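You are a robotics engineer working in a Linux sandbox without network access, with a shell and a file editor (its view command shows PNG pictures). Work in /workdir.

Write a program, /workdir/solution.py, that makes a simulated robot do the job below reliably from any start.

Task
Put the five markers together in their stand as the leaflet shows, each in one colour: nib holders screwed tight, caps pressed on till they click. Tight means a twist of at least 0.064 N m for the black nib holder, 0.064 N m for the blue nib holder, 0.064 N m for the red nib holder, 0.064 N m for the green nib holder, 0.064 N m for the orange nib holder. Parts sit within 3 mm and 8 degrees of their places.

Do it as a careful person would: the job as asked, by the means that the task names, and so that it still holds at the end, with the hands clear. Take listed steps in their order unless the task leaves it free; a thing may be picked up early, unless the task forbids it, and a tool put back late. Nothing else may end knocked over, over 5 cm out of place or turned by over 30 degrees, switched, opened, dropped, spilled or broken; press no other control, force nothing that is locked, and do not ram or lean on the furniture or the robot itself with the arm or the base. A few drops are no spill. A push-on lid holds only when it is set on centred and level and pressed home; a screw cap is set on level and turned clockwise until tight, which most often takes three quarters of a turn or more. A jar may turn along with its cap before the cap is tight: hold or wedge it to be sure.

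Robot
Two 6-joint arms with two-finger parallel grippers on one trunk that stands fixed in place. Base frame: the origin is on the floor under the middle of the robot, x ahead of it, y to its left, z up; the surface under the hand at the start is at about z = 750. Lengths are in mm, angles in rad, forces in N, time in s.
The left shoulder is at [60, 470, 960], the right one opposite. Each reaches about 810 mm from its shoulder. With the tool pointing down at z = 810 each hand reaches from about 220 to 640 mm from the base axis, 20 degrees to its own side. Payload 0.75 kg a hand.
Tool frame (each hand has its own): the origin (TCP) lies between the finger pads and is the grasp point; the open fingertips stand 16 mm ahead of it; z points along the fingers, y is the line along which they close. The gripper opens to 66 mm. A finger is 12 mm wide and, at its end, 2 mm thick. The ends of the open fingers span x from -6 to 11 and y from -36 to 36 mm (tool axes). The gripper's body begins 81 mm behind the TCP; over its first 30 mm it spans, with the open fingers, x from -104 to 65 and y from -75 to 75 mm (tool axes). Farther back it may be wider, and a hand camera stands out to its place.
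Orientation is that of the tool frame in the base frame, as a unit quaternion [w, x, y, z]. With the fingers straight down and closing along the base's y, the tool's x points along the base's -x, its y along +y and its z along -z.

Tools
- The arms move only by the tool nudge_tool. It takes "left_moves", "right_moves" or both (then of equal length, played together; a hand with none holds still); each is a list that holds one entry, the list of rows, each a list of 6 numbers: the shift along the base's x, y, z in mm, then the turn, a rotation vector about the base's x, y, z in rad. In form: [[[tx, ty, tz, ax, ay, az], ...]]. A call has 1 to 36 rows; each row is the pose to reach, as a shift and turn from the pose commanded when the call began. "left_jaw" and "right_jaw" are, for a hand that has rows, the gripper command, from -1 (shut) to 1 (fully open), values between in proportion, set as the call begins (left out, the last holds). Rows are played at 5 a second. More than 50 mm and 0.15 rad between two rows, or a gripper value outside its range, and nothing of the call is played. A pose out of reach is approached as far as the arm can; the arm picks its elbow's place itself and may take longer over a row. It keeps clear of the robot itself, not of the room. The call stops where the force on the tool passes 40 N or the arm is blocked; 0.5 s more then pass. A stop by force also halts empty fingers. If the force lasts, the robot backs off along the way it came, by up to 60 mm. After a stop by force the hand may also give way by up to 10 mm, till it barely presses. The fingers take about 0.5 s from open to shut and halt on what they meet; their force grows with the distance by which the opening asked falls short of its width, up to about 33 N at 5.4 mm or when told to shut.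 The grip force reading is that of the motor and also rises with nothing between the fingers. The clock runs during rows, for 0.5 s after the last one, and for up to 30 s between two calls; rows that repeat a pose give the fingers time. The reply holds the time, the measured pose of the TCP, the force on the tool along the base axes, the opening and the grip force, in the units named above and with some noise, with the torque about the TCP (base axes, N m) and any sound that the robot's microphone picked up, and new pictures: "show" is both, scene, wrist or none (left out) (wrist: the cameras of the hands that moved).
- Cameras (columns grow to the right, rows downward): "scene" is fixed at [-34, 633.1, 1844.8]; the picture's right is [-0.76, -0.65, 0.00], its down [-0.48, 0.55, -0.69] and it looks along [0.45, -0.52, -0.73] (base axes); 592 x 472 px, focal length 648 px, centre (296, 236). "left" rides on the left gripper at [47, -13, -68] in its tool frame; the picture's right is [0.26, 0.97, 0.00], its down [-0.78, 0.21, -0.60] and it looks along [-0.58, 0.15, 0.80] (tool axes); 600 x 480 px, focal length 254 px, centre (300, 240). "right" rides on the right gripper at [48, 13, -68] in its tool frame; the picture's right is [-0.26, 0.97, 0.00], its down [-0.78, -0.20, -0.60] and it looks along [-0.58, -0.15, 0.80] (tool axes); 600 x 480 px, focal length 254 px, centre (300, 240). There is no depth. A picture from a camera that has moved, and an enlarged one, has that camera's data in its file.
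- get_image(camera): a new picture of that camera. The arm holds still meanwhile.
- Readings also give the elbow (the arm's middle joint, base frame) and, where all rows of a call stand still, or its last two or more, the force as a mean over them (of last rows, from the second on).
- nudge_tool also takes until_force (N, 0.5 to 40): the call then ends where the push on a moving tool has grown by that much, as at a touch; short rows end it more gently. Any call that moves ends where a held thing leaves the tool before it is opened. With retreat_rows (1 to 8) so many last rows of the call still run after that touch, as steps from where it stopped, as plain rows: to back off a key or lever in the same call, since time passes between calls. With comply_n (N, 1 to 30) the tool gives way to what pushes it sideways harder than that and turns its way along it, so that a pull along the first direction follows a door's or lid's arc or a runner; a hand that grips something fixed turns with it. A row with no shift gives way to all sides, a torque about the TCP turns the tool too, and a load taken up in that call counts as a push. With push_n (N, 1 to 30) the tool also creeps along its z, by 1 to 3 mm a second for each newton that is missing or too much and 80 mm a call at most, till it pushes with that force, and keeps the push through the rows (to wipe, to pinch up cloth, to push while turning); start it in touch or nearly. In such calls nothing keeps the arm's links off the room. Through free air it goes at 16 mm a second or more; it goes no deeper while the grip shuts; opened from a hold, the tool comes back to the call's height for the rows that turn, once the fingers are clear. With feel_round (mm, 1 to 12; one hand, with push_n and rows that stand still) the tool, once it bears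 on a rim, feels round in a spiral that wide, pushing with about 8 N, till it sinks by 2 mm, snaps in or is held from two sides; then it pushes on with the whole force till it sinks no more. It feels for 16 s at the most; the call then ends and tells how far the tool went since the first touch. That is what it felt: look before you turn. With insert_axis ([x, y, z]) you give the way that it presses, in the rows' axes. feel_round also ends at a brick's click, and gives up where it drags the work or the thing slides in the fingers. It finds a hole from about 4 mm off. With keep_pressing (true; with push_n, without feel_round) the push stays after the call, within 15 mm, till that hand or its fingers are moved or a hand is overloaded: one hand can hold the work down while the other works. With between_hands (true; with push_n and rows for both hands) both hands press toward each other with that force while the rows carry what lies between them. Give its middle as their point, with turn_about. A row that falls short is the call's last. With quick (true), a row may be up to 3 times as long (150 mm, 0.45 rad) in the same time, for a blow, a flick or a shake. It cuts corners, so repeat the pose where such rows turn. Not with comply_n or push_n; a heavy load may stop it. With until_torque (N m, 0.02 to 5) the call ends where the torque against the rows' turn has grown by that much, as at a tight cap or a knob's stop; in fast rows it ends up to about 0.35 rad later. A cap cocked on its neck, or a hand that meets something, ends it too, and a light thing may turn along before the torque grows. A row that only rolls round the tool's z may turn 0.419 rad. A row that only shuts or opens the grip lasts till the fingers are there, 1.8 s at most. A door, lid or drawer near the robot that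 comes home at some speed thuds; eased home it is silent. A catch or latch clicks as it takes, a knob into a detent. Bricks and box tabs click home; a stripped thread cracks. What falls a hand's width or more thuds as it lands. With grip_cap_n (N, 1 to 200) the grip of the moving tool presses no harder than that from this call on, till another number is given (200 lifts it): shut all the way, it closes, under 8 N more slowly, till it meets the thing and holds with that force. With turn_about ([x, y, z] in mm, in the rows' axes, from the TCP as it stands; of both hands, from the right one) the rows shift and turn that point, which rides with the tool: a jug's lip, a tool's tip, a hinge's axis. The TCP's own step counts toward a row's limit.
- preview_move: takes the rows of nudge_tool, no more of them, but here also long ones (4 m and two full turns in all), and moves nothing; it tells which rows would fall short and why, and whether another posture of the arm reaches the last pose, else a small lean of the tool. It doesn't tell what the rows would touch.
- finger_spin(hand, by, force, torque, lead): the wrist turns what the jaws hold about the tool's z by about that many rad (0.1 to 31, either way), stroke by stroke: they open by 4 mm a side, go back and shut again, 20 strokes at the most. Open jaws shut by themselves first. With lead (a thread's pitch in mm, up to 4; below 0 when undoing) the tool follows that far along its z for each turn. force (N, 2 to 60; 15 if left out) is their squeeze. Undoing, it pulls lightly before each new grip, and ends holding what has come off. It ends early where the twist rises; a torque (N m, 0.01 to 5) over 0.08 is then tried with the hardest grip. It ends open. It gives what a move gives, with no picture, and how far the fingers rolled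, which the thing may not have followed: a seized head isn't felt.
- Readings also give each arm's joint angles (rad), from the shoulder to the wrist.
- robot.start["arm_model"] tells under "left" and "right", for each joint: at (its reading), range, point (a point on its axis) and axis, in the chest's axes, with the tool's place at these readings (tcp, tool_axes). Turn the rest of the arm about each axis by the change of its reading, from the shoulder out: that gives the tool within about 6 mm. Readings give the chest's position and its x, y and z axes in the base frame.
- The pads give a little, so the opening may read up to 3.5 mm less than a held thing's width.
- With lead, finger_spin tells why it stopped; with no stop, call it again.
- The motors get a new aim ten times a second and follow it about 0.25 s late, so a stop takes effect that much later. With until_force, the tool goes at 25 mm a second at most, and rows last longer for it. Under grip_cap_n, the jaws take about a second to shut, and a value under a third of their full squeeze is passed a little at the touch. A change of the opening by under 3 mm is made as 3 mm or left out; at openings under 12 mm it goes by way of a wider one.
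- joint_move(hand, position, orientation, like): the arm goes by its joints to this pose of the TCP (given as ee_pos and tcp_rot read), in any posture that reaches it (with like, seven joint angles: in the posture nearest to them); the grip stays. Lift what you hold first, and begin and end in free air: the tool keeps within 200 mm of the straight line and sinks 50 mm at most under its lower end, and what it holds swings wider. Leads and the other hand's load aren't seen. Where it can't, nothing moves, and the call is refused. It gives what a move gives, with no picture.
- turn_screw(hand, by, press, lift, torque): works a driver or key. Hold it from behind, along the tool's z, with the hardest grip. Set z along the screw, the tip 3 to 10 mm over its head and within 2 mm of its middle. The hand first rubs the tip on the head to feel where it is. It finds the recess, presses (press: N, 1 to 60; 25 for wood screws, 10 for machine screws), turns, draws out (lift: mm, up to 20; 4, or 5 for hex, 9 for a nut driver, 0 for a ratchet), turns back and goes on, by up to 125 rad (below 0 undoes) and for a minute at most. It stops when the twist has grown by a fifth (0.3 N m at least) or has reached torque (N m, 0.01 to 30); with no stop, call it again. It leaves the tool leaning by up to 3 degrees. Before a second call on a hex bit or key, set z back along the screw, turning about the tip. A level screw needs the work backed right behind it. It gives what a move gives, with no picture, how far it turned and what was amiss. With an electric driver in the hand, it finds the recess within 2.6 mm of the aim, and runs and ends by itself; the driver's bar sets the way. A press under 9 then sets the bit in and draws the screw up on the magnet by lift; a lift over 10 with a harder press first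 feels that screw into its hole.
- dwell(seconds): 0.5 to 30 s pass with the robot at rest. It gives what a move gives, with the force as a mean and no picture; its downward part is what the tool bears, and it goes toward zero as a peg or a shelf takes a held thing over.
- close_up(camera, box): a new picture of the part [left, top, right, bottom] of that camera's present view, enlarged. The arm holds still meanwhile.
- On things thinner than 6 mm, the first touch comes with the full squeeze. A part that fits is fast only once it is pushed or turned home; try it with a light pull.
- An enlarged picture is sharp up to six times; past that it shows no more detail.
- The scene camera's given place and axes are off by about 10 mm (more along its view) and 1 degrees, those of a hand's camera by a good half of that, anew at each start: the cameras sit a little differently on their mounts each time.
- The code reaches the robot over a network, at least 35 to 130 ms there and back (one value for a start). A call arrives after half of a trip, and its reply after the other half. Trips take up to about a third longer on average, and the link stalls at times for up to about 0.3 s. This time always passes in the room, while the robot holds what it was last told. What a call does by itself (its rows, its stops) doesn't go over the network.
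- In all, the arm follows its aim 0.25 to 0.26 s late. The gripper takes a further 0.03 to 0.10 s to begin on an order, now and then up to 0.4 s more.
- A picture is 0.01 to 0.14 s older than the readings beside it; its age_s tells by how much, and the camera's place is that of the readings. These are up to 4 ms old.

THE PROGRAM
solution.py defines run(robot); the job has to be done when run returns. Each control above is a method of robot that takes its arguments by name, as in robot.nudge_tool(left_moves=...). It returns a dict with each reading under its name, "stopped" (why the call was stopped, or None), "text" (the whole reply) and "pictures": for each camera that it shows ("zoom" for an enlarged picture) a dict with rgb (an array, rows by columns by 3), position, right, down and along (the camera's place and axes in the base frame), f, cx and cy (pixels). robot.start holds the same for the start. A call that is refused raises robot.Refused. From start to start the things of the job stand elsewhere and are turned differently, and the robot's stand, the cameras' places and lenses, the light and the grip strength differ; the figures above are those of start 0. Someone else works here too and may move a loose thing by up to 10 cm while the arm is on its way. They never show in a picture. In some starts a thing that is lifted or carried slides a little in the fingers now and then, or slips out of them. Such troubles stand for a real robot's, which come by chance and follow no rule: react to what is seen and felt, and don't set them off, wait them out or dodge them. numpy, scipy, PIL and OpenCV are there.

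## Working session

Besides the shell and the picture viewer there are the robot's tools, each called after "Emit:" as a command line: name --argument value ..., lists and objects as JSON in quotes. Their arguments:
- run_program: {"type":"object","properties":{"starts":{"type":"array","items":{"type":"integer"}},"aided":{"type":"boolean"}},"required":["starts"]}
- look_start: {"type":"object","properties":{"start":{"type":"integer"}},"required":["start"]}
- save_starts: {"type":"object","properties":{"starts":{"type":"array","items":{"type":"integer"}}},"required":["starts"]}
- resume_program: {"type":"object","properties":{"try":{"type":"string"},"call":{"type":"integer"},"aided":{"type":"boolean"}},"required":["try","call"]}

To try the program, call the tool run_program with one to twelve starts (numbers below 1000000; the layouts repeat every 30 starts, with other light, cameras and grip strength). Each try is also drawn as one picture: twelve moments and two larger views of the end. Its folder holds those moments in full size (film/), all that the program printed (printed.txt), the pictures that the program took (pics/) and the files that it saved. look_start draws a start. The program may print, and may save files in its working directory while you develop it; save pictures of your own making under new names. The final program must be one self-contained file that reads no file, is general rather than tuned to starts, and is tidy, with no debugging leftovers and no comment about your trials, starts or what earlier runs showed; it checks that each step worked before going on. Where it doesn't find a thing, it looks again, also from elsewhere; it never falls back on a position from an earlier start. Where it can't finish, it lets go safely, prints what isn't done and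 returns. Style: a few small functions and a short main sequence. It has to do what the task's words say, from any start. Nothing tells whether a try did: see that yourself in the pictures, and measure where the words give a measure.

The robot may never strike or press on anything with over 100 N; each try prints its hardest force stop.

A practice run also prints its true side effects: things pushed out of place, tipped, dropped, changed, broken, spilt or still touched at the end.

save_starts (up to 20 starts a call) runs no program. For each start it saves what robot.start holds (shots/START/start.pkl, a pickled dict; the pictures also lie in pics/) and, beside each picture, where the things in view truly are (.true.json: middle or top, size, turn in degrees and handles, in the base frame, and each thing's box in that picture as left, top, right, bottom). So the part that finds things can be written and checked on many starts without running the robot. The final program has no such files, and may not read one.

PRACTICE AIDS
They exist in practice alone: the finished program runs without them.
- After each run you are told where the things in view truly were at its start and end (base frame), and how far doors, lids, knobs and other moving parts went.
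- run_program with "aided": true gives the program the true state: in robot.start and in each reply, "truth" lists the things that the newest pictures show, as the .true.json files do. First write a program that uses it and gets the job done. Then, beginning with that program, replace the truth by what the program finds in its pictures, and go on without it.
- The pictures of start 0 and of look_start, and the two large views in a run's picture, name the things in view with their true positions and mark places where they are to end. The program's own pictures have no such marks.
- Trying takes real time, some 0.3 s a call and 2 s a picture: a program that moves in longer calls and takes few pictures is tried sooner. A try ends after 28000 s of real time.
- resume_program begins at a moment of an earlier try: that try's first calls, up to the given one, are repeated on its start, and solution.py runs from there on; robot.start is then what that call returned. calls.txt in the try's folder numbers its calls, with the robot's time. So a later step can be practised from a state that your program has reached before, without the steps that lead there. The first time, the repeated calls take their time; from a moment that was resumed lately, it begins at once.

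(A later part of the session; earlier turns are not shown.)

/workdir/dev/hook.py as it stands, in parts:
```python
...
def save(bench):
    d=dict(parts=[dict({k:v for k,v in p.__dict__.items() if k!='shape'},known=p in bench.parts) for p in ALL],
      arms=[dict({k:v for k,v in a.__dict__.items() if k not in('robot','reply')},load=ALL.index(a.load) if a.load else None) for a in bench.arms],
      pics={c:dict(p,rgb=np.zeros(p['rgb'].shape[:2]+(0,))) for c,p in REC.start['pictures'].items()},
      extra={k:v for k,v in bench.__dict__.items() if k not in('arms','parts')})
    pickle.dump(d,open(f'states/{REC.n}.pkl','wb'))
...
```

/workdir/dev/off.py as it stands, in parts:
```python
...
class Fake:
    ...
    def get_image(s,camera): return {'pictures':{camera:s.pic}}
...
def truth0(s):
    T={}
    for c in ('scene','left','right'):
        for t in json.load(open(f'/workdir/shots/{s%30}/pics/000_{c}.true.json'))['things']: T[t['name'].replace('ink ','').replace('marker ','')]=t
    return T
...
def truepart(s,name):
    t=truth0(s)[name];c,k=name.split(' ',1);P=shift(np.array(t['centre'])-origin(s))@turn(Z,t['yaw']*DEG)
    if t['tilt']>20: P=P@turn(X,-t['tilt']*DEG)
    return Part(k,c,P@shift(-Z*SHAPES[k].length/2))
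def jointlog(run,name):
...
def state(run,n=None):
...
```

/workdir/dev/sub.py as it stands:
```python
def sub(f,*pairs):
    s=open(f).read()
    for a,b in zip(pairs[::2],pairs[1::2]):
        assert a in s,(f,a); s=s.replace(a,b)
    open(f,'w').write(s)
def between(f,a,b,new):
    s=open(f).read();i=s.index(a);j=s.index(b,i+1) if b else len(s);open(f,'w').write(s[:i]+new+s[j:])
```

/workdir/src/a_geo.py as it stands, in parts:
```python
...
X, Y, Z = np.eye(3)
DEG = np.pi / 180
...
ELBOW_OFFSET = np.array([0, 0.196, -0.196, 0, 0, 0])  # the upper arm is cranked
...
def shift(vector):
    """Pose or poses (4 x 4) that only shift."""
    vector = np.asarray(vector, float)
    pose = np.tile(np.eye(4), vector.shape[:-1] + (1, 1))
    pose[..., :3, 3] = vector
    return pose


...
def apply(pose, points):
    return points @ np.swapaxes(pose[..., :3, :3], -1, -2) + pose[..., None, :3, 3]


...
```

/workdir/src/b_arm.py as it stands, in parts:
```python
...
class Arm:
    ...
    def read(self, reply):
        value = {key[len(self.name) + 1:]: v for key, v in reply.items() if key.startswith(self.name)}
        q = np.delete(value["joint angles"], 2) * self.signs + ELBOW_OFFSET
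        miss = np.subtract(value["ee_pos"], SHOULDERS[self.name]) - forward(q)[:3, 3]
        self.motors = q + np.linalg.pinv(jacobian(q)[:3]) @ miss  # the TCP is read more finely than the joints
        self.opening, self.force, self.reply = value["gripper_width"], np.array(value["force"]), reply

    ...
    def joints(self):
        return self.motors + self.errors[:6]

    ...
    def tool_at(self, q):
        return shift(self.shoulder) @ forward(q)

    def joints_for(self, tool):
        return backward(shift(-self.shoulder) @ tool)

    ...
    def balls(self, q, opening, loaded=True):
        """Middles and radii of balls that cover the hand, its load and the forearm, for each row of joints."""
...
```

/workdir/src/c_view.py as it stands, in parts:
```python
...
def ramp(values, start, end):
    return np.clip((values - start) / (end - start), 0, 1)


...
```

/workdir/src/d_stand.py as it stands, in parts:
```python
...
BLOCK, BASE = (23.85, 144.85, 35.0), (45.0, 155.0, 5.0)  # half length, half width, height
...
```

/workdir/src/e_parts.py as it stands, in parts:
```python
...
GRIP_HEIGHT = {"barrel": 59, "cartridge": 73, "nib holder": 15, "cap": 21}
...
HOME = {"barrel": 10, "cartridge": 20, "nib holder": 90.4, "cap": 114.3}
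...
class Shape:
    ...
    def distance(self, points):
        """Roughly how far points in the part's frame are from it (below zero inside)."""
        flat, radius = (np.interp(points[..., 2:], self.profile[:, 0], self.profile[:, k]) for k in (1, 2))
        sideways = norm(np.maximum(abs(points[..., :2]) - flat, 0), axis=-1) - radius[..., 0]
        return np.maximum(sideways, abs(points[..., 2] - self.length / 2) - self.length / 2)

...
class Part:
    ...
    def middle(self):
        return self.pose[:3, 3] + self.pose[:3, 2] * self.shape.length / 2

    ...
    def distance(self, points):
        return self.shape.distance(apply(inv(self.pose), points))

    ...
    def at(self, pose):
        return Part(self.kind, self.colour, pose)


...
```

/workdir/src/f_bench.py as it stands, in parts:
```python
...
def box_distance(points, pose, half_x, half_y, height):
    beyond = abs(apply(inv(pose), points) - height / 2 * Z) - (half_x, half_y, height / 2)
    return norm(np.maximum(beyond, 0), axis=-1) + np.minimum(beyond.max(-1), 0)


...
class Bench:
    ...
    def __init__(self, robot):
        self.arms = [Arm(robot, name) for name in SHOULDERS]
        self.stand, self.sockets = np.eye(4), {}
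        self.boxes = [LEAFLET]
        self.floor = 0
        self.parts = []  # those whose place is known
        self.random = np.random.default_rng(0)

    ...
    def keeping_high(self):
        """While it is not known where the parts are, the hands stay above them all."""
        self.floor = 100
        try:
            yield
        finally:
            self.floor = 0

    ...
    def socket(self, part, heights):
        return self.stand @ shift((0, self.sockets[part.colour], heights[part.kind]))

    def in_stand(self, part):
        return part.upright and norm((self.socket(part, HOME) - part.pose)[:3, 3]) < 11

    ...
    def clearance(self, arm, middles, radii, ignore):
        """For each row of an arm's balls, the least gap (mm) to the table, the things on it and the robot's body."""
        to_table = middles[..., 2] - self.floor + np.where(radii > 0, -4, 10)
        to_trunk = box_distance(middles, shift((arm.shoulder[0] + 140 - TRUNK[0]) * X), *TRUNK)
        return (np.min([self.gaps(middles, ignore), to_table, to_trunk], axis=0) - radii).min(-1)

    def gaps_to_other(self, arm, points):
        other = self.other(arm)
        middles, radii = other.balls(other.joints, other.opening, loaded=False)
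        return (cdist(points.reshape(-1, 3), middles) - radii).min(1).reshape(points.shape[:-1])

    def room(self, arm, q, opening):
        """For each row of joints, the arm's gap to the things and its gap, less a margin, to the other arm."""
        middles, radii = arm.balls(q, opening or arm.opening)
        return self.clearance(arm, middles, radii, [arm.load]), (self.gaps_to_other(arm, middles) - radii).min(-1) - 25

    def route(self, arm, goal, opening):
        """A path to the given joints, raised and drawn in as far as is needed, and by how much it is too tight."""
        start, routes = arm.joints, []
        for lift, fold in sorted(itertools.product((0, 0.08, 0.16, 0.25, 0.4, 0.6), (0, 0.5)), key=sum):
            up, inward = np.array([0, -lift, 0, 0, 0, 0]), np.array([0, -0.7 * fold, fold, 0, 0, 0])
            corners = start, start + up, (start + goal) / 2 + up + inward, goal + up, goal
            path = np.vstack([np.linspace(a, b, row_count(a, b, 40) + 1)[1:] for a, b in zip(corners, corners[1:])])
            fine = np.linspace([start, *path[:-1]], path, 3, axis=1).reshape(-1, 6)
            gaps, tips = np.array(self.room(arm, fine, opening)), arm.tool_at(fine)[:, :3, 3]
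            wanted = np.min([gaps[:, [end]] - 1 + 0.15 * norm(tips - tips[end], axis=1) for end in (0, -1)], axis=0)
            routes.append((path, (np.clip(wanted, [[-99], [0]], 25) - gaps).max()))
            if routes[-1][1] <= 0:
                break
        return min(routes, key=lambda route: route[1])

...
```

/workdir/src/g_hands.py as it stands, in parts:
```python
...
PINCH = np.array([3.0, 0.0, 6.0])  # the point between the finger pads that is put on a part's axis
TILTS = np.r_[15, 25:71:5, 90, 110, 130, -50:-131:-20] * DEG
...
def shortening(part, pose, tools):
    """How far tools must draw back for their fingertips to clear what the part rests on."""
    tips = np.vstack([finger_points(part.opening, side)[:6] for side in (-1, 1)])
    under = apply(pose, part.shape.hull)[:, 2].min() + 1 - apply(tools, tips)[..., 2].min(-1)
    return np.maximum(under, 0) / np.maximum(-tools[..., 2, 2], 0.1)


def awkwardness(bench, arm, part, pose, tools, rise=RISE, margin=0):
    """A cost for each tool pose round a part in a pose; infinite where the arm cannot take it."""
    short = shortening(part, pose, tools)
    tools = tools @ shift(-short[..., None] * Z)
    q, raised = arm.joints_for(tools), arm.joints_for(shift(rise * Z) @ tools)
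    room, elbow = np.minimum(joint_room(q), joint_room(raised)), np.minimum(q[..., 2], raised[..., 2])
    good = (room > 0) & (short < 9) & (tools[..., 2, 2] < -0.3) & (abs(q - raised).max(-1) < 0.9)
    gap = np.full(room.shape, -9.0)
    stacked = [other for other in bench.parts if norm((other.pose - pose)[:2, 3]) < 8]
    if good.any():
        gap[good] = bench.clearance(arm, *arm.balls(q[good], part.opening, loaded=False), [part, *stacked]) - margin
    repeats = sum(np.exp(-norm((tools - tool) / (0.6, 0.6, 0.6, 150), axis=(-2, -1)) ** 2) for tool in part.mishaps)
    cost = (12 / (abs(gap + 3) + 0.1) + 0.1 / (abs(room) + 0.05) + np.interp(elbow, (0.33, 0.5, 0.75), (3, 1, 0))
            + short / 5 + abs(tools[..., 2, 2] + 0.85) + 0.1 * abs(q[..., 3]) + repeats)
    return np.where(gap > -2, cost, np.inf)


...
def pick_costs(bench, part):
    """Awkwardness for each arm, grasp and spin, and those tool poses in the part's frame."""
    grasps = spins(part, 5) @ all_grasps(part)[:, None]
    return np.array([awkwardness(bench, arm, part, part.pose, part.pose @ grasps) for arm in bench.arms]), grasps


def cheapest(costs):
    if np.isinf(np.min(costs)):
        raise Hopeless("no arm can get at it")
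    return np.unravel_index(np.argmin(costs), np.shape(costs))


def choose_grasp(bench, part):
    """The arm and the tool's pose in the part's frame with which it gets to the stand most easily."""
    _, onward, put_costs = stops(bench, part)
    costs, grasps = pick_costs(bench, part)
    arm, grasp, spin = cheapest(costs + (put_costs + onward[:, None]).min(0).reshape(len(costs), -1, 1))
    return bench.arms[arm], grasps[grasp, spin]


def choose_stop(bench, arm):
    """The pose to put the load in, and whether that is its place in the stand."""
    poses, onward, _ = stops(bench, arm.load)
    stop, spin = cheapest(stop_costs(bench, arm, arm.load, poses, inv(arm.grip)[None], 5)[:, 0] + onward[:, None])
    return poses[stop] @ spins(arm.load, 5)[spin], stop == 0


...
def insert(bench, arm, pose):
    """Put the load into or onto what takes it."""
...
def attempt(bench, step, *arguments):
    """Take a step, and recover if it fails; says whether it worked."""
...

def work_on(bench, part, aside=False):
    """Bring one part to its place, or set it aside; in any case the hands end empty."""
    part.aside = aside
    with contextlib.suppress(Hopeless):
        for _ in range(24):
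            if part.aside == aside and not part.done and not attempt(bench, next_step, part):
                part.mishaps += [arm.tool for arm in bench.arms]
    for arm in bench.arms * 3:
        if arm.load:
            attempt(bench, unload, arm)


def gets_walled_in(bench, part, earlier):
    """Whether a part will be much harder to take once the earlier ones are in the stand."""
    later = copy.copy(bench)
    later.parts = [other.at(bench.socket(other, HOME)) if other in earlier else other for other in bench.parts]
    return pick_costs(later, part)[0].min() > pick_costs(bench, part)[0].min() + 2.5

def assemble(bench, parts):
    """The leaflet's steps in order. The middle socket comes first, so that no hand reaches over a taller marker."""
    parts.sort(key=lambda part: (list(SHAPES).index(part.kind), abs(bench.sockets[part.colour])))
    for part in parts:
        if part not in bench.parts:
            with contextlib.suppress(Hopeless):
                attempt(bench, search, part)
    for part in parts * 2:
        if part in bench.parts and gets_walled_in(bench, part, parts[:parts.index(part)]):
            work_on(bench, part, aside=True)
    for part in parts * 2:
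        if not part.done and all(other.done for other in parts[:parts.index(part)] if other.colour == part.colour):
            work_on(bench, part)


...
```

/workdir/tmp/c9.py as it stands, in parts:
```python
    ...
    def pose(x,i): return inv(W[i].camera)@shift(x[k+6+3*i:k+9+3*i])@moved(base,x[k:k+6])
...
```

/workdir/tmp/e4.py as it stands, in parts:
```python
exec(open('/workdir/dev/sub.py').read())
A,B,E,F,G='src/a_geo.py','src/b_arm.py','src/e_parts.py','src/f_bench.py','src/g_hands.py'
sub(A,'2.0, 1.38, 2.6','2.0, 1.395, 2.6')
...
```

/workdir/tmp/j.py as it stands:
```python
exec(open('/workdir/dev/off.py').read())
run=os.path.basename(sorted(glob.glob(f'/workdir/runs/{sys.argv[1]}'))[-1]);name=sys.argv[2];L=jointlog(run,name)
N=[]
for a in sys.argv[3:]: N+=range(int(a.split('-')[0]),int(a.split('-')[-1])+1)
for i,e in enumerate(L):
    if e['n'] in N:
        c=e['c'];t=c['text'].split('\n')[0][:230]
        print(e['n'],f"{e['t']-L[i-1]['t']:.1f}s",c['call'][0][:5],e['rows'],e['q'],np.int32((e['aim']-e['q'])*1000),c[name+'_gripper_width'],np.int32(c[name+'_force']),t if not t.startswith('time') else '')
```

```bash
cd /workdir && cat > solution.py <<'EOF'
def run(robot):
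    r = robot.start
    for k in r:
        if k.startswith(('left','right')) and any(w in k for w in ('joint','force','ee_pos','tcp')): print(k, r[k])
    r = robot.get_image(camera='scene')
    T = r['truth']
    T = T['things'] if isinstance(T, dict) and 'things' in T else T
    print([t for t in T if 'rack' in str(t)[:60] or 'red ink' in str(t)[:60]] or str(T)[:1500])
EOF
./lg 031_start28 | grep -a "==\|grasp\| stop\|stroke" | grep -av " turn" | sed -n '22,60p' | cut -c1-170; python - <<'EOF'
exec(open('/workdir/dev/off.py').read())
b=state('031_start28')
for p in b.parts: print(p,p.pose[:3,3],end='; ')
EOF
```

```text
[447] stop final [0. 0. 38.] q [-0.8 1. 0.9 0. 0.7 -0. ] cost [0.7] open 10.4
[479] == blue cartridge t 896 wall 1222 cpu 124
[479] grasp left tilt 30 at 80.0 q [-0.8 0.6 1.7 0.7 1. -2. ] cost [0.6] [-109.2 261.7 3.9]
[493] stop final [0. 58. 38.] q [-0.6 0.9 0.9 -0.4 0.8 0.8] cost [0.6] open 10.4
[523] == green cartridge t 962 wall 1296 cpu 126
[523] grasp left tilt 50 at 78.0 q [-0.1 0.8 1.4 -1.1 1.1 2.1] cost [0.9] [-5.2 258.6 4. ]
[538] stop final [0. -58. 38.] q [-0.9 1.1 0.8 0.7 0.5 -0.9] cost [1.1] open 10.4
[569] == black cartridge t 1031 wall 1380 cpu 129
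[569] grasp left tilt 30 at 80.0 q [-0.2 0.8 1.3 -0.6 0.8 1.4] cost [0.5] [47.4 259.9 4. ]
[585] stop final [0. 116. 38.] q [-0.5 0.8 1.1 -0.5 0.8 1. ] cost [0.5] open 10.4
[616] == orange cartridge t 1105 wall 1465 cpu 131
[616] grasp left tilt 30 at 80.0 q [-0.7 0.7 1.5 0.7 1. -1.9] cost [0.4] [-56. 259.8 3.7]
[631] stop RELAY [-190.5 -0.7 0. ] q [-0.9 0.8 1.3 -0.6 0.8 1.4] cost [0.4] open 10.4
[646] grasp right tilt 30 at 80.0 q [0.9 0.8 1.3 0.6 0.8 -1.4] cost [0.4] [-190.5 -0.7 0. ]
[662] stop final [0. -116. 38.] q [0.5 0.8 1.1 0.5 0.8 -1. ] cost [0.5] open 10.4
[693] == red nib holder t 1227 wall 1581 cpu 136
[693] grasp right tilt 35 at 22.0 q [-0.2 0.6 2. 0.9 0.8 -2.4] cost [0.9] [-136.8 -417.7 -0.2]
[708] stop final [0. 0. 96.] q [0.7 1. 0.9 0.3 0.7 -0.5] cost [0.8] open 21.6
[727] stroke left tilt 40 deg 67.5 cost 1.2
[819] == blue nib holder t 1467 wall 1834 cpu 139
[819] grasp right tilt 45 at 21.0 q [0.5 1.1 1. -1. 0.6 1.6] cost [1.1] [148.3 -286.8 -0.5]
[835] stop final [0. 58. 96.] q [0.8 1.1 0.8 0.2 0.5 -0.3] cost [2.1] open 21.6
[859] stop final [-0.4 58.5 96. ] q [1. 1.2 0.7 -0.6 0.7 0.9] cost [2.5] open 21.6
[876] stroke left tilt 30 deg 90.0 cost 1.1
[949] == green nib holder t 1719 wall 2126 cpu 145
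[949] grasp right tilt 30 at 22.0 q [-0. 1. 1.2 0.6 0.7 -1.4] cost [0.8] [103.5 -407.1 -0.5]
[965] stop final [-0.4 -57.5 96. ] q [0.6 1. 0.9 0.4 0.9 -0.9] cost [0.6] open 21.8
[984] stroke right tilt 30 deg 82.5 cost 0.9
[1064] == black nib holder t 1952 wall 2424 cpu 148
[1064] grasp right tilt 25 at 22.0 q [0.3 0.8 1.5 -0.6 0.8 1.8] cost [0.8] [2.5 -407.2 -0.7]
[1079] stop RELAY [-190.5 -0.7 0. ] q [1.2 0.9 1.3 -0.5 0.7 1.3] cost [0.8] open 21.3
[1095] grasp left tilt 30 at 22.0 q [-0.9 0.9 1.3 -0.7 0.7 1.5] cost [0.8] [-190.5 -0.7 0. ]
[1113] stop final [-0.4 116.5 96. ] q [-0.5 0.9 1. -0.5 1. 1.3] cost [0.5] open 21.3
[1131] stroke left tilt 30 deg 120.0 cost 1.0
[1197] == orange nib holder t 2215 wall 2709 cpu 154
[1197] grasp right tilt 50 at 20.0 q [0.4 1.4 0.6 1. 1. -1.6] cost [4.5] [89.3 -95.7 -0.3]
[1214] stop final [-0.4 -115.5 96. ] q [0.4 0.9 1.2 1. 1. -1.8] cost [0.8] open 21.8
[1233] stroke right tilt 30 deg 112.5 cost 0.8
[1298] == red cap t 2428 wall 2935 cpu 158
black barrel [-116.81   97.82   -0.91]; blue barrel [ 98.7  340.1    4.94]; red barrel [-110.2   339.66    2.84]; green barrel [-58.39 340.17   4.74]; orange barrel [144.88 269.22  -1.31]; black cartridge [ 47.39 259.93   4.04]; blue cartridge [-109.22  261.73    3.88]; red cartridge [ 98.26 261.58   4.43]; green cartridge [ -5.16 258.63   4.  ]; orange cartridge [-56.02 259.84   3.67]; black nib holder [   2.49 -407.23   -0.75]; blue nib holder [ 148.29 -286.77   -0.48]; red nib holder [-136.78 -417.73   -0.24]; green nib holder [ 103.51 -407.11   -0.46]; orange nib holder [ 89.28 -95.71  -0.31]; black cap [  99.19 -340.33    6.95]; blue cap [  99.21 -147.78   -1.18]; red cap [-116.74  -88.84   -1.4 ]; green cap [-109.18 -340.22    7.12]; orange cap [ 200.88 -350.5    -0.95]; 
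```

Emit:
resume_program --try "029_start28" --call 483 --aided true

```text
start 28: the program ran to its end; ended at 920 s after 1 calls; force stops 0; side effects: none; picture: runs/032_start28/film.png
truly, at the start (base frame, mm): black barrel middle [398.0, 98.0, 794.0], turned -89.0 degrees; black ink cartridge middle [562.0, 260.0, 800.0], turned -90.0 degrees; blue barrel middle [614.0, 340.0, 799.0], turned -90.0 degrees; blue ink cartridge middle [406.0, 260.0, 800.0], turned -90.0 degrees; red barrel middle [406.0, 340.0, 799.0], turned -90.0 degrees; red ink cartridge middle [614.0, 260.0, 800.0], turned -90.0 degrees; green barrel middle [458.0, 340.0, 799.0], turned -90.0 degrees; green ink cartridge middle [510.0, 260.0, 800.0], turned -90.0 degrees; orange barrel middle [660.0, 269.0, 794.0], turned -47.0 degrees; orange ink cartridge middle [458.0, 260.0, 800.0], turned -90.0 degrees; black nib holder middle [517.0, -407.0, 777.0], turned 60.0 degrees; black marker cap middle [614.0, -340.0, 777.0], turned -90.0 degrees; blue nib holder middle [663.0, -287.0, 777.0], turned 60.0 degrees; blue marker cap middle [614.0, -148.0, 769.0], turned -177.0 degrees; red nib holder middle [379.0, -418.0, 777.0], turned -18.0 degrees; red marker cap middle [398.0, -89.0, 769.0], turned 1.0 degrees
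truly, at the end (base frame, mm): black barrel middle [515.0, 116.0, 804.0], turned 179.0 degrees; black ink cartridge middle [561.0, 261.0, 800.0], turned -90.0 degrees; blue barrel middle [515.0, 58.0, 804.0], turned -180.0 degrees; blue ink cartridge middle [405.0, 261.0, 800.0], turned -90.0 degrees; red barrel middle [515.0, 0.0, 804.0], turned -180.0 degrees; red ink cartridge middle [609.0, 266.0, 800.0], turned -79.0 degrees; green barrel middle [515.0, -58.0, 804.0], turned 180.0 degrees; green ink cartridge middle [509.0, 261.0, 800.0], turned -90.0 degrees; orange barrel middle [660.0, 269.0, 794.0], turned -47.0 degrees; orange ink cartridge middle [457.0, 261.0, 800.0], turned -90.0 degrees; black nib holder middle [517.0, -407.0, 777.0], turned 60.0 degrees; black marker cap middle [614.0, -340.0, 777.0], turned -90.0 degrees; blue nib holder middle [663.0, -287.0, 777.0], turned 60.0 degrees; red nib holder middle [379.0, -418.0, 777.0], turned -18.0 degrees; red marker cap middle [398.0, -89.0, 769.0], turned 1.0 degrees; green nib holder middle [618.0, -407.0, 777.0], turned -167.0 degrees
left_ee_pos [656.5, 272.1, 851.1]
left_tcp_rot [0.179, 0.828, -0.37, 0.38]
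left_force [10.2, -0.7, -2.3]
left_mean force [9.87, -1.82, -1.73]
left_grasp_force 0.0
left_joint angles [0.164, 0.754, 0.0, 1.372, 1.114, 0.578, 1.627]
right_ee_pos [301.8, -380.4, 1033.4]
right_tcp_rot [-0.002, 0.014, 1.0, -0.008]
right_force [0.0, 0.6, -0.1]
right_mean force [0.22, -0.15, 0.15]
right_grasp_force 0.1
right_joint angles [0.365, -0.323, 0.0, 1.995, -0.012, 1.48, 0.393]
[{'name': 'red ink cartridge', 'centre': [609.0, 266.0, 800.0], 'size': [12.0, 12.0, 90.0], 'yaw': -79.0, 'tilt': 10, 'foot_top_z': [754.0, 846.0]}]
```

```bash
cd /workdir && cat > tmp/k6.py <<'EOF'
exec(open('/workdir/dev/off.py').read())
b=state('031_start28',357);a=b.arms[0]
a.motors=np.array([0.164, 0.754, 1.372, 1.114, 0.578, 1.627])*a.signs+ELBOW_OFFSET;a.opening=36
p=[p for p in b.parts if str(p)=='orange barrel'][0];c=[p for p in b.parts if str(p)=='red cartridge'][0]
print(a.joints,'\n',a.tool)
M,R=a.balls(a.joints,36);g=c.distance(M)-R
for i in np.argsort(g)[:6]: print(g[i].round(1),apply(inv(a.tool),M[i:i+1]),R[i],M[i])
print('cart top in tool',apply(inv(a.tool),np.array([[98.5,260.5,94],[87,274,93]])))
b.parts.remove(p);b.floor=100;print(b.room(a,a.joints[None],66),b.room(a,a.joints[None],36));b.floor=0;print(b.room(a,a.joints[None],66))
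b.parts.append(p);ar,h=choose_grasp(b,p);T=p.pose@h;print(ar.joints_for(T),T,apply(inv(T),np.array([[98.5,260.5,94]])))
M,R=a.balls(ar.joints_for(T),36);g=c.distance(M)-R
for i in np.argsort(g)[:4]: print(g[i].round(1),apply(inv(T),M[i:i+1]),R[i],M[i])
C,G=pick_costs(b,p);print(C[0].min(1),TILTS/DEG)
EOF
python tmp/k6.py; ls runs/032_start28/pics; python - <<'EOF'
from PIL import Image
import glob,numpy as np
A=Image.open(sorted(glob.glob('/workdir/runs/032_start28/pics/*scene.png'))[-1]).convert('RGB').crop((150,70,330,214)).resize((600,480),Image.BICUBIC)
B=Image.open(glob.glob('/workdir/runs/029_start28/pics/522_*.png')[0]).convert('RGB').resize((600,480))
Image.fromarray(np.hstack([np.array(A),np.array(B)])).save('/workdir/tmp/m.png')
EOF
```

```text
[-0.17  0.95  1.18 -1.1   0.56 -1.62] 
 [[  0.43  -0.74   0.51 137.87]
 [ -0.49  -0.67  -0.56 273.34]
 [  0.76  -0.01  -0.65  99.03]
 [  0.     0.     0.     1.  ]]
8.1 [[-12.83  30.6  -10.  ]] 0.0 [104.46 264.82  95.49]
10.3 [[-17.    34.88 -20.  ]] 0.0 [ 94.38 269.63  98.77]
10.8 [[-8.67 26.33  0.  ]] 0.0 [114.55 260.    92.21]
12.9 [[  1.37  30.6  -10.  ]] 0.0 [110.55 257.89 106.3 ]
16.1 [[-8.67 19.83  0.  ]] 0.0 [119.39 264.34  92.26]
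17.7 [[-12.83  20.98 -10.  ]] 0.0 [111.63 271.24  95.57]
cart top in tool [[-14.41  37.94  -9.65]
 [-26.68  37.51 -22.49]]
(array([-36.3]), array([609.94])) (array([-36.3]), array([609.94]))
(array([2.83]), array([609.94]))
[-0.2   1.03  1.03 -0.72  0.61  1.13] [[ -0.52   0.73   0.44 143.53]
 [  0.56   0.68  -0.47 270.31]
 [ -0.64   0.    -0.76  70.34]
 [  0.     0.     0.     1.  ]] [[  2.5  -39.66 -33.24]]
0.5 [[ 18.5  -34.88 -20.  ]] 0.0 [ 99.56 266.51  73.59]
2.8 [[  0. -40. -32.]] 0.0 [100.09 258.28  94.67]
5.1 [[ 15.58 -30.6  -10.  ]] 0.0 [108.6  263.05  67.83]
5.6 [[  0.75 -34.88 -20.  ]] 0.0 [108.74 256.52  85.03]
[ inf 5.27 4.59 4.13 3.74  inf  inf 7.82 4.07 4.64  inf  inf  inf  inf 4.28  inf  inf  inf  inf 1.97 2.21 2.22 2.26 2.29 2.32 2.35 2.37 2.4  2.42 2.44 2.51] [  15.   25.   30.   35.   40.   45.   50.   55.   60.   65.   70.   90.  110.  130.  -50.  -70.  -90. -110. -130.]
533_scene.json
533_scene.png
```

View /workdir/tmp/m.png

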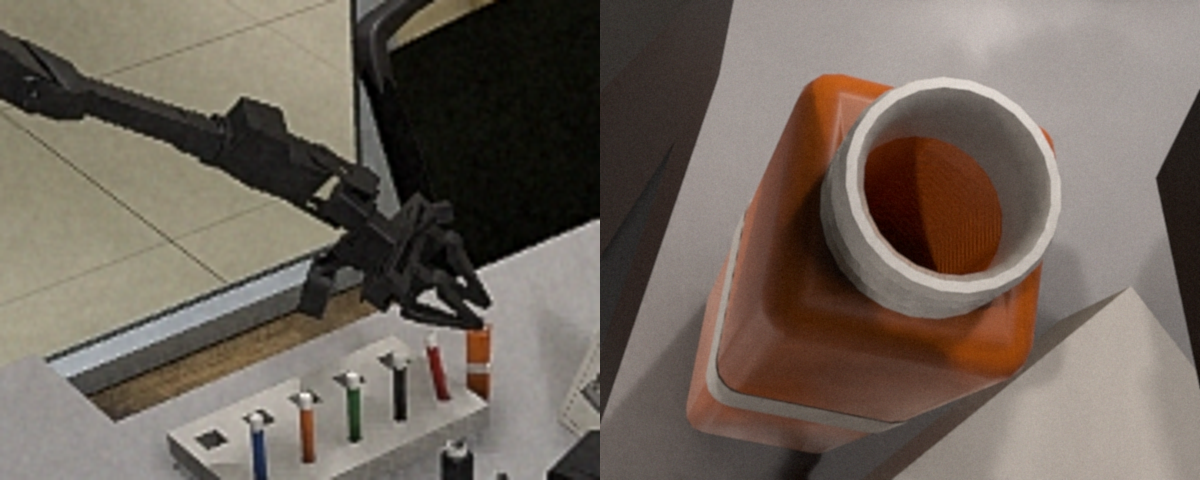

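```bash
cd /workdir && cat > tmp/e.py <<'EOF'
import sys; sys.path.insert(0,'dev')
from sub import *
sub('src/f_bench.py',
'''        to_table = middles[..., 2] - self.floor + np.where(radii > 0, -4, 10)
''','''        to_table = middles[..., 2] + np.where(radii > 0, -4, 10)
''',
'''        """For each row of joints, the arm's gap to the things and its gap, less a margin, to the other arm."""
        middles, radii = arm.balls(q, opening or arm.opening)
        return self.clearance(arm, middles, radii, [arm.load]), (self.gaps_to_other(arm, middles) - radii).min(-1) - 25
''','''        """For each row of joints, the arm's gaps to the things, to its floor and (less a margin) to the other arm."""
        middles, radii = arm.balls(q, opening or arm.opening)
        return (self.clearance(arm, middles, radii, [arm.load]), (middles[..., 2] - radii).min(-1) - self.floor,
                (self.gaps_to_other(arm, middles) - radii).min(-1) - 25)
''',
'''np.clip(wanted, [[-99], [0]], 25)''','''np.clip(wanted, [[-99], [-99], [0]], 25)''',
'''        self.floor = 0
        self.parts''','''        self.floor = -100  # a height that the hands keep well above
        self.parts''',
'''        self.floor = 100
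''','''        self.floor = 90
''','''            self.floor = 0
''','''            self.floor = -100
''')
EOF
python tmp/e.py; ./build.sh
cat > dev/all30.py <<'EOF'
exec(open('/workdir/dev/off.py').read())
OUT=[]
def bench_for(s):
    R=[d for d in sorted(glob.glob('/workdir/runs/0[23]*_start*')) if int(d.split('start')[1])%30==s and glob.glob(d+'/states/*') and int(os.path.basename(d)[:3])>=22]
    if R:
        b=state(os.path.basename(R[-1]))
        if len(b.parts)<20:
            for p in b.all:
                if p not in b.parts: p.pose=truepart(s,str(p)).pose;b.parts.append(p)
    else:
        b=state('031_start50')
        for p in b.all:
            if str(p) in truth0(s): p.pose=truepart(s,str(p)).pose
            else: print('no truth',p)
    b.floor=-100
    return b
def nearest_thing(b,a,p,P,T):
    T=T@shift(-shortening(p,P,T)*Z);M,R=a.balls(a.joints_for(T),p.opening,loaded=False)
    L=[((q.distance(M)-R).min(),f'{q.colour[:3]}-{q.kind[:3]}'+('*' if b.in_stand(q) else '')) for q in b.parts if q is not p and norm((q.pose-P)[:2,3])>=8]
    L+=[((box_distance(M,*x)-R).min(),n) for x,n in zip([(b.stand,*BLOCK),(b.stand,*BASE)]+b.boxes,['block','base','leaflet','rack','rack'])]
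    L.append(((M[:,2]-R)[R>0].min()-4,'table'))
    return min(L)
def simulate(b,lim=5):
    OUT.clear()
    def next_step(b,p):
        if not b.in_stand(p):
            a,h=choose_grasp(b,p);c1=awkwardness(b,a,p,p.pose,(p.pose@h)[None])[0];xy=np.int32(p.middle[:2]);L='' if p.upright else 'L'
            g,n=nearest_thing(b,a,p,p.pose,p.pose@h)
            h=h@shift(-shortening(p,p.pose,p.pose@h)*Z);a.load,a.grip=p,inv(h)
            try: P,fin=choose_stop(b,a)
            finally: a.load=None
            g2,n2=nearest_thing(b,a,p,P,P@h);top=apply(h,PINCH)[0,2]>GRIP_HEIGHT[p.kind]+15
            if min(g,g2)<lim or p.aside or top: OUT.append(f"{p.colour[:3]}-{p.kind[:3]}{xy.tolist()}{L} {a.name[0]}{'T' if top else ''} c{c1:.1f} {n} {g:.1f}"+(f' >{n2} {g2:.1f}' if g2<lim else '')+(' ASIDE' if p.aside else ''))
            p.pose=b.socket(p,HOME) if fin else P;p.aside=False
        else: p.done=True
    w=work_on
    def wo(b,p,aside=False):
        w(b,p,aside)
        if p.aside or not aside and not p.done: OUT.append(f"FAIL {p}{np.int32(p.middle[:2]).tolist()}{'' if p.upright else 'L'}")
    globals().update(next_step=next_step,work_on=wo);assemble(b,b.all);globals().update(work_on=w)
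    return all(p.done for p in b.all)
if __name__=='__main__':
    for s in eval(sys.argv[1]):
        t=time.time();ok=simulate(bench_for(s));print(s,ok,f'{time.time()-t:.0f}s','; '.join(OUT),flush=True)
EOF
(timeout 570 python dev/all30.py "range(0,30,2)" > tmp/o0 2>&1 & timeout 570 python dev/all30.py "range(1,30,2)" > tmp/o1 2>&1; wait); cat tmp/o0 tmp/o1 | sort -n
```

```text
0 True 40s bla-nib[72, -177]L r c4.4 ora-bar* 1.0
1 True 39s 
2 True 43s 
3 True 40s red-nib[108, -53] rT c5.2 block 2.0 ASIDE; ora-nib[108, -109] rT c2.9 ora-bar* 9.1
4 True 40s ora-bar[202, 263] l c9.3 leaflet -1.3
5 True 42s 
6 True 37s 
7 True 42s ora-bar[193, 255] lT c1.8 leaflet 6.9
8 True 44s 
9 True 41s 
10 True 40s 
11 True 37s bla-bar[237, 319] l c3.1 ora-bar 4.6; blu-nib[-27, -181]L r c5.0 blu-cap 0.7
12 True 42s red-nib[85, -104] rT c2.4 blu-cap 4.0
13 True 39s 
14 True 40s red-nib[107, -142] r c3.2 ora-bar* 2.9
15 True 37s 
16 True 37s 
17 True 40s 
18 True 42s 
19 True 40s 
20 True 38s 
21 True 34s bla-nib[250, -244] rT c2.5 leaflet 21.4
22 True 38s 
23 True 39s 
24 True 36s ora-nib[75, 32] r c1.4 block 9.5 ASIDE
25 True 36s 
26 True 38s ora-bar[163, 293] l c2.8 red-car 4.0; ora-cap[124, -103] rT c3.8 ora-nib* 6.7
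27 True 45s bla-nib[94, -84] lT c1.7 block 16.9 ASIDE
```

```bash
cd /workdir && cat > tmp/e.py <<'EOF'
import sys; sys.path.insert(0,'dev')
from sub import *
sub('src/g_hands.py',
'''    cost = (12 / (abs(gap + 3) + 0.1) + 0.1 / (abs(room) + 0.05) + np.interp(elbow, (0.33, 0.5, 0.75), (3, 1, 0))
''','''    tightness = 12 / (abs(gap + 3) + 0.1) + 2 * ramp(gap, 4, 0)
    cost = (tightness + 0.1 / (abs(room) + 0.05) + np.interp(elbow, (0.33, 0.5, 0.75), (3, 1, 0))
''')
between('src/g_hands.py','def work_on(','def assemble(','''def work_on(bench, part, aside=False):
    """Bring one part to its place, or set it aside; in any case the hands end empty."""
    for other in list(bench.parts):
        if in_the_way(bench, other, part):
            work_on(bench, other, aside=True)
    part.aside = aside
    with contextlib.suppress(Hopeless):
        for _ in range(24):
            if part.aside == aside and not part.done and not attempt(bench, next_step, part):
                part.mishaps += [arm.tool for arm in bench.arms]
    for arm in bench.arms * 3:
        if arm.load:
            attempt(bench, unload, arm)


''')
sub('src/g_hands.py','''def cheapest(costs):''','''def hardship(bench, part, among):
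    """How hard a part would be to take among the given parts."""
    imagined = copy.copy(bench)
    imagined.parts = among
    return pick_costs(imagined, part)[0].min()


def gets_walled_in(bench, part, earlier):
    """Whether a part will be much harder to take once the earlier ones are in the stand."""
    later = [other.at(bench.socket(other, HOME)) if other in earlier else other for other in bench.parts]
    return hardship(bench, part, later) > hardship(bench, part, bench.parts) + 2.5


def in_the_way(bench, other, part):
    """Whether a loose neighbour makes a part much harder to take, and is itself easy to take."""
    if part not in bench.parts or bench.in_stand(part) or bench.in_stand(other):
        return False
    if not 0 < norm(other.middle - part.middle) < 110:
        return False
    now, rest = hardship(bench, part, bench.parts), [each for each in bench.parts if each is not other]
    return now > 3.5 and hardship(bench, part, rest) < now - 1.5 and hardship(bench, other, bench.parts) < 2.5


def cheapest(costs):''')
EOF
python tmp/e.py; ./build.sh; awk 'length>120' solution.py
(timeout 570 python dev/all30.py "[28,0,4,14,12,26,24,29]" > tmp/o0 2>&1 & timeout 570 python dev/all30.py "[3,11,7,21,27,23,25]" > tmp/o1 2>&1; wait); cat tmp/o0 tmp/o1 | sort -n
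```

```text
0 True 43s bla-nib[72, -177]L r c5.9 ora-bar* 1.0
no truth green cap
no truth green nib holder
no truth orange cap
no truth orange nib holder
3 True 40s red-nib[108, -53] rT c6.3 block 2.0 ASIDE; ora-nib[108, -109] rT c2.9 ora-bar* 9.1
4 True 45s red-car[99, 260] l c0.8 bla-car 22.1 ASIDE; ora-bar[202, 263] lT c3.1 leaflet 4.0
7 True 46s ora-bar[193, 255] lT c1.8 leaflet 6.9
11 True 42s bla-bar[237, 319] l c3.1 ora-bar 4.6; blu-nib[-27, -181]L r c6.6 blu-cap 0.7
12 True 48s red-nib[85, -104] rT c2.4 blu-cap 4.0
14 True 45s red-nib[107, -142] rT c1.7 ora-nib 10.0
21 True 39s bla-nib[250, -244] rT c2.5 leaflet 21.4
23 True 45s 
24 True 40s ora-nib[75, 32] r c1.4 block 9.5 ASIDE
25 True 40s 
26 True 43s ora-bar[163, 293] l c2.8 red-car 4.0; ora-cap[124, -103] rT c3.8 ora-nib* 6.7
27 True 50s bla-nib[94, -84] lT c1.7 block 16.9 ASIDE
28 True 42s ora-bar[145, 268] lT c2.0 red-car 4.0; ora-nib[89, -95] r c4.5 blu-cap 4.4
29 True 39s ora-bar[181, 245] lT c1.4 red-car 8.1
```

```bash
cd /workdir && ./lg 031_start28 | awk -F'[][]' '($2>=1197&&$2<=1222)' | cut -c1-170; ./lg 031_start58 | grep -a -A9 "== orange nib" | grep -av "#"| cut -c1-170; python tmp/j.py 031_start28 right 1198-1217; ./sv 031_start28 4 380 1190-1222; cat > tmp/k6.py <<'EOF'
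exec(open('/workdir/dev/off.py').read())
b=state('031_start28',1197);b.floor=-100
p=[p for p in b.parts if str(p)=='orange nib holder'][0];c=[p for p in b.parts if str(p)=='blue cap'][0];a=b.arms[1]
for e in jointlog('031_start28','right'):
    if 1198<=e['n']<=1216:
        q=e['q']+a.errors[:6];M,R=a.balls(q,e['c']['right_gripper_width']);g=c.distance(M)-R;i=g.argmin();print(e['n'],g[i].round(1),apply(inv(a.tool_at(q)),M[i:i+1]),R[i],M[i],'cap top in tool',apply(inv(a.tool_at(q))@c.pose,39*Z[None]))
EOF
python tmp/k6.py
```

```text
[1197] #224 height_over_place 0.73 like 0.55 [0.3 -0.1 -0. 0.1 -0.2 -0.3] [-0.4 0.3 0.6] [-0.7 0.7 -0.3]
[1197] #225 height_over_place 0.67 like 0.69 [-0.1 0. -0.4 -0.3 -0.2 -0. ]
[1197] #226 height_over_place 0.28 like 0.29 [-0.2 0. -0.8 -0.4 -0.1 -0. ]
[1197] #227 height_over_place 0.17 like 0.13 [-0.3 0. -1. -0.1 0.6 0. ]
[1197] gap black nib holder -0.36
[1197] == orange nib holder t 2215 wall 2709 cpu 154
[1197] grasp right tilt 50 at 20.0 q [0.4 1.4 0.6 1. 1. -1.6] cost [4.5] [89.3 -95.7 -0.3]
[1201] #228 sighting 0.84 like 0.78 [-0.1 0.1 -0. 0. -0.1 0. ]
[1201] #229 sighting 0.85 like 0.78 [-0.1 -0.9 -0. 0. -0.1 0. ]
[1201] #230 sighting 0.89 like 0.78 [0. 0. 0. 0. -0. 0.]
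[1204] #231 sighting 0.88 like 0.87 [-0.2 -0.1 0.1 0.1 0.1 -0. ]
[1204] #232 sighting 0.88 like 0.87 [-0.2 -1.1 0.1 0.1 0.1 -0. ]
[1204] #233 sighting 0.84 like 0.80 [-0.2 -0. 0.1 0. 0.1 -0. ]
[1212] lower 7 [0.7 0. -0.6] [0.1 -0.8 -0.2] 
[1214] stop final [-0.4 -115.5 96. ] q [0.4 0.9 1.2 1. 1. -1.8] cost [0.8] open 21.8
[1220] #234 fit_mouth 0.60 like 0.74 [0.1 0.1 -0. 0.1 -0. -0.2] [-0.2 -0.1 0.3] [-0.8 -0.2 0.5]
[1220] #235 fitted 0.85 like 0.72 [-0.8 0.7 4.3 -0.4 1.6 -0. ]
[1179] == orange nib holder t 2137 wall 2577 cpu 74
[1179] grasp right tilt 45 at 21.0 q [0.4 1.4 0.5 0.8 1. -1.5] cost [4.5] [89.4 -95.7 -0.3]
[1192] lower 5 [0. 0.6 1. ] [0. 0.1 -0.1] 
[1194] stop final [0. -116. 96.] q [0.4 0.9 1.1 0.9 1. -1.6] cost [0.7] open 21.4
1198 6.8s nudge 0 [ 0.37 -0.13  1.81 -0.02  1.46  0.4 ] [-21  -1  30  11 -15 -21] 65.5 [0 0 0] 
1199 7.8s nudge 35 [ 0.4   1.27  0.64  0.92  1.02 -1.51] [  0 -13  14 -20 -17  -3] 37.5 [-21  -7   3] 
1200 1.1s dwell 0 [ 0.4   1.27  0.63  0.92  1.02 -1.51] [  0 -14  16 -18 -18  -3] 37.5 [-19  -6   2] 
1202 1.5s nudge 4 [ 0.4   1.33  0.61  0.92  1.   -1.57] [  1 -17  12 -18 -19  -1] 37.5 [-2  0 -1] 
1203 1.1s dwell 0 [ 0.4   1.33  0.61  0.92  1.   -1.57] [  1 -17  12 -18 -19  -1] 37.5 [-2  0 -1] 
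1205 1.4s nudge 3 [ 0.4   1.34  0.6   0.93  0.99 -1.59] [  1 -11  18 -16 -20  -8] 37.5 [-19  -8   4] 
1206 0.8s nudge 1 [ 0.4   1.35  0.6   0.93  0.99 -1.59] [  2 -12  20 -14 -21 -10] 37.5 [-20  -9   5] 
1207 0.8s nudge 1 [ 0.4   1.36  0.58  0.93  0.99 -1.59] [  3 -18  31 -12 -23 -13] 37.5 [-19  -8   6] 
1208 0.8s nudge 1 [ 0.4   1.36  0.58  0.93  0.99 -1.59] [  3 -15  32  -9 -25 -17] 37.5 [-15  -6   5] 
1209 0.9s nudge 1 [ 0.4   1.37  0.58  0.93  0.98 -1.59] [  4 -16  33  -7 -26 -16] 37.5 [-13  -6   6] 
1210 0.8s nudge 1 [ 0.4   1.37  0.58  0.94  0.98 -1.6 ] [  4 -10  31 -11 -22 -10] 37.5 [3 0 3] 
1211 0.7s nudge 1 [ 0.4   1.37  0.59  0.95  0.97 -1.61] [  4  -5  27 -12 -19  -8] 37.5 [4 1 3] 
1212 1.0s nudge 1 [ 0.4   1.37  0.6   0.95  0.96 -1.62] [  4  -2  16 -14 -16  -3] 37.5 [ 0 -1  4] 
1213 1.3s nudge 3 [ 0.4   1.38  0.58  0.95  0.97 -1.62] [  1 -23  29 -15 -25  -8] 21.8 [-17  -7   3] 
1214 2.2s nudge 8 [ 0.4   1.32  0.58  0.9   1.01 -1.54] [  1 -46  44 -10 -25 -10] 21.8 [11  5 -5] 
1215 3.0s nudge 10 [ 0.42  0.85  1.14  0.96  1.01 -1.67] [ -3 -23  23 -14 -17  -5] 21.8 [ 1  0 -1] 
1216 4.8s nudge 0 [ 0.42  0.85  1.14  0.96  1.01 -1.67] [ -3 -22  24 -15 -16  -5] 21.8 [ 0  0 -1] 
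1217 1.1s dwell 0 [ 0.42  0.85  1.14  0.96  1.01 -1.67] [ -3 -22  24 -14 -16  -5] 21.8 [ 0  0 -1] 
1198 321.4 [[-12.  63. -88.]] 20.0 [-201.85 -314.1   371.3 ] cap top in tool [[-298.64  239.31  252.7 ]]
1199 24.4 [[ 51. -13. -84.]] 27.0 [  87.79 -196.35   89.02] cap top in tool [[ 58.49 -20.73 -13.42]]
1200 24.6 [[ 51. -13. -84.]] 27.0 [  88.03 -196.32   89.23] cap top in tool [[ 58.64 -20.51 -13.32]]
1202 12.4 [[ 22.   -24.25 -32.  ]] 0.0 [ 108.54 -140.42   50.3 ] cap top in tool [[ 36.88 -15.39 -30.21]]
1203 12.5 [[ 22.   -24.25 -32.  ]] 0.0 [ 108.63 -140.53   50.4 ] cap top in tool [[ 36.9  -15.29 -30.07]]
1205 13.0 [[ 22.   -24.25 -32.  ]] 0.0 [ 109.32 -140.12   45.25] cap top in tool [[ 33.23 -14.59 -33.83]]
1206 12.3 [[ 18.5  -22.87 -20.  ]] 0.0 [ 109.26 -128.43   37.1 ] cap top in tool [[ 31.01 -14.35 -35.98]]
1207 12.3 [[ 18.5  -22.88 -20.  ]] 0.0 [ 110.25 -128.05   33.61] cap top in tool [[ 28.63 -13.4  -38.59]]
1208 4.8 [[ 22.   -24.25 -32.  ]] 0.0 [ 110.76 -139.57   37.62] cap top in tool [[ 27.84 -13.24 -39.28]]
1209 3.8 [[ 22.   -24.25 -32.  ]] 0.0 [ 110.52 -139.45   34.47] cap top in tool [[ 25.48 -13.49 -41.38]]
1210 5.2 [[ 22.   -24.25 -32.  ]] 0.0 [ 111.39 -138.63   35.08] cap top in tool [[ 26.4  -12.72 -41.76]]
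1211 5.3 [[ 22.   -24.25 -32.  ]] 0.0 [ 111.63 -138.51   34.22] cap top in tool [[ 25.79 -12.53 -42.48]]
1212 3.6 [[ 22.   -24.25 -32.  ]] 0.0 [ 109.92 -138.99   29.5 ] cap top in tool [[ 21.82 -14.24 -44.98]]
1213 0.7 [[ 22.  -16.4 -32. ]] 0.0 [ 103.76 -137.8    30.67] cap top in tool [[ 23.15 -12.64 -44.66]]
1214 20.4 [[ 51. -13. -84.]] 27.0 [  96.95 -195.34   78.33] cap top in tool [[ 51.31 -10.24 -21.62]]
1215 108.8 [[  8.  -12.4  16. ]] 0.0 [  15.49 -106.8   146.15] cap top in tool [[117.85 -95.15  54.36]]
1216 109.5 [[  8.  -10.9  16. ]] 0.0 [  14.31 -106.7   146.87] cap top in tool [[118.58 -94.68  54.77]]
```

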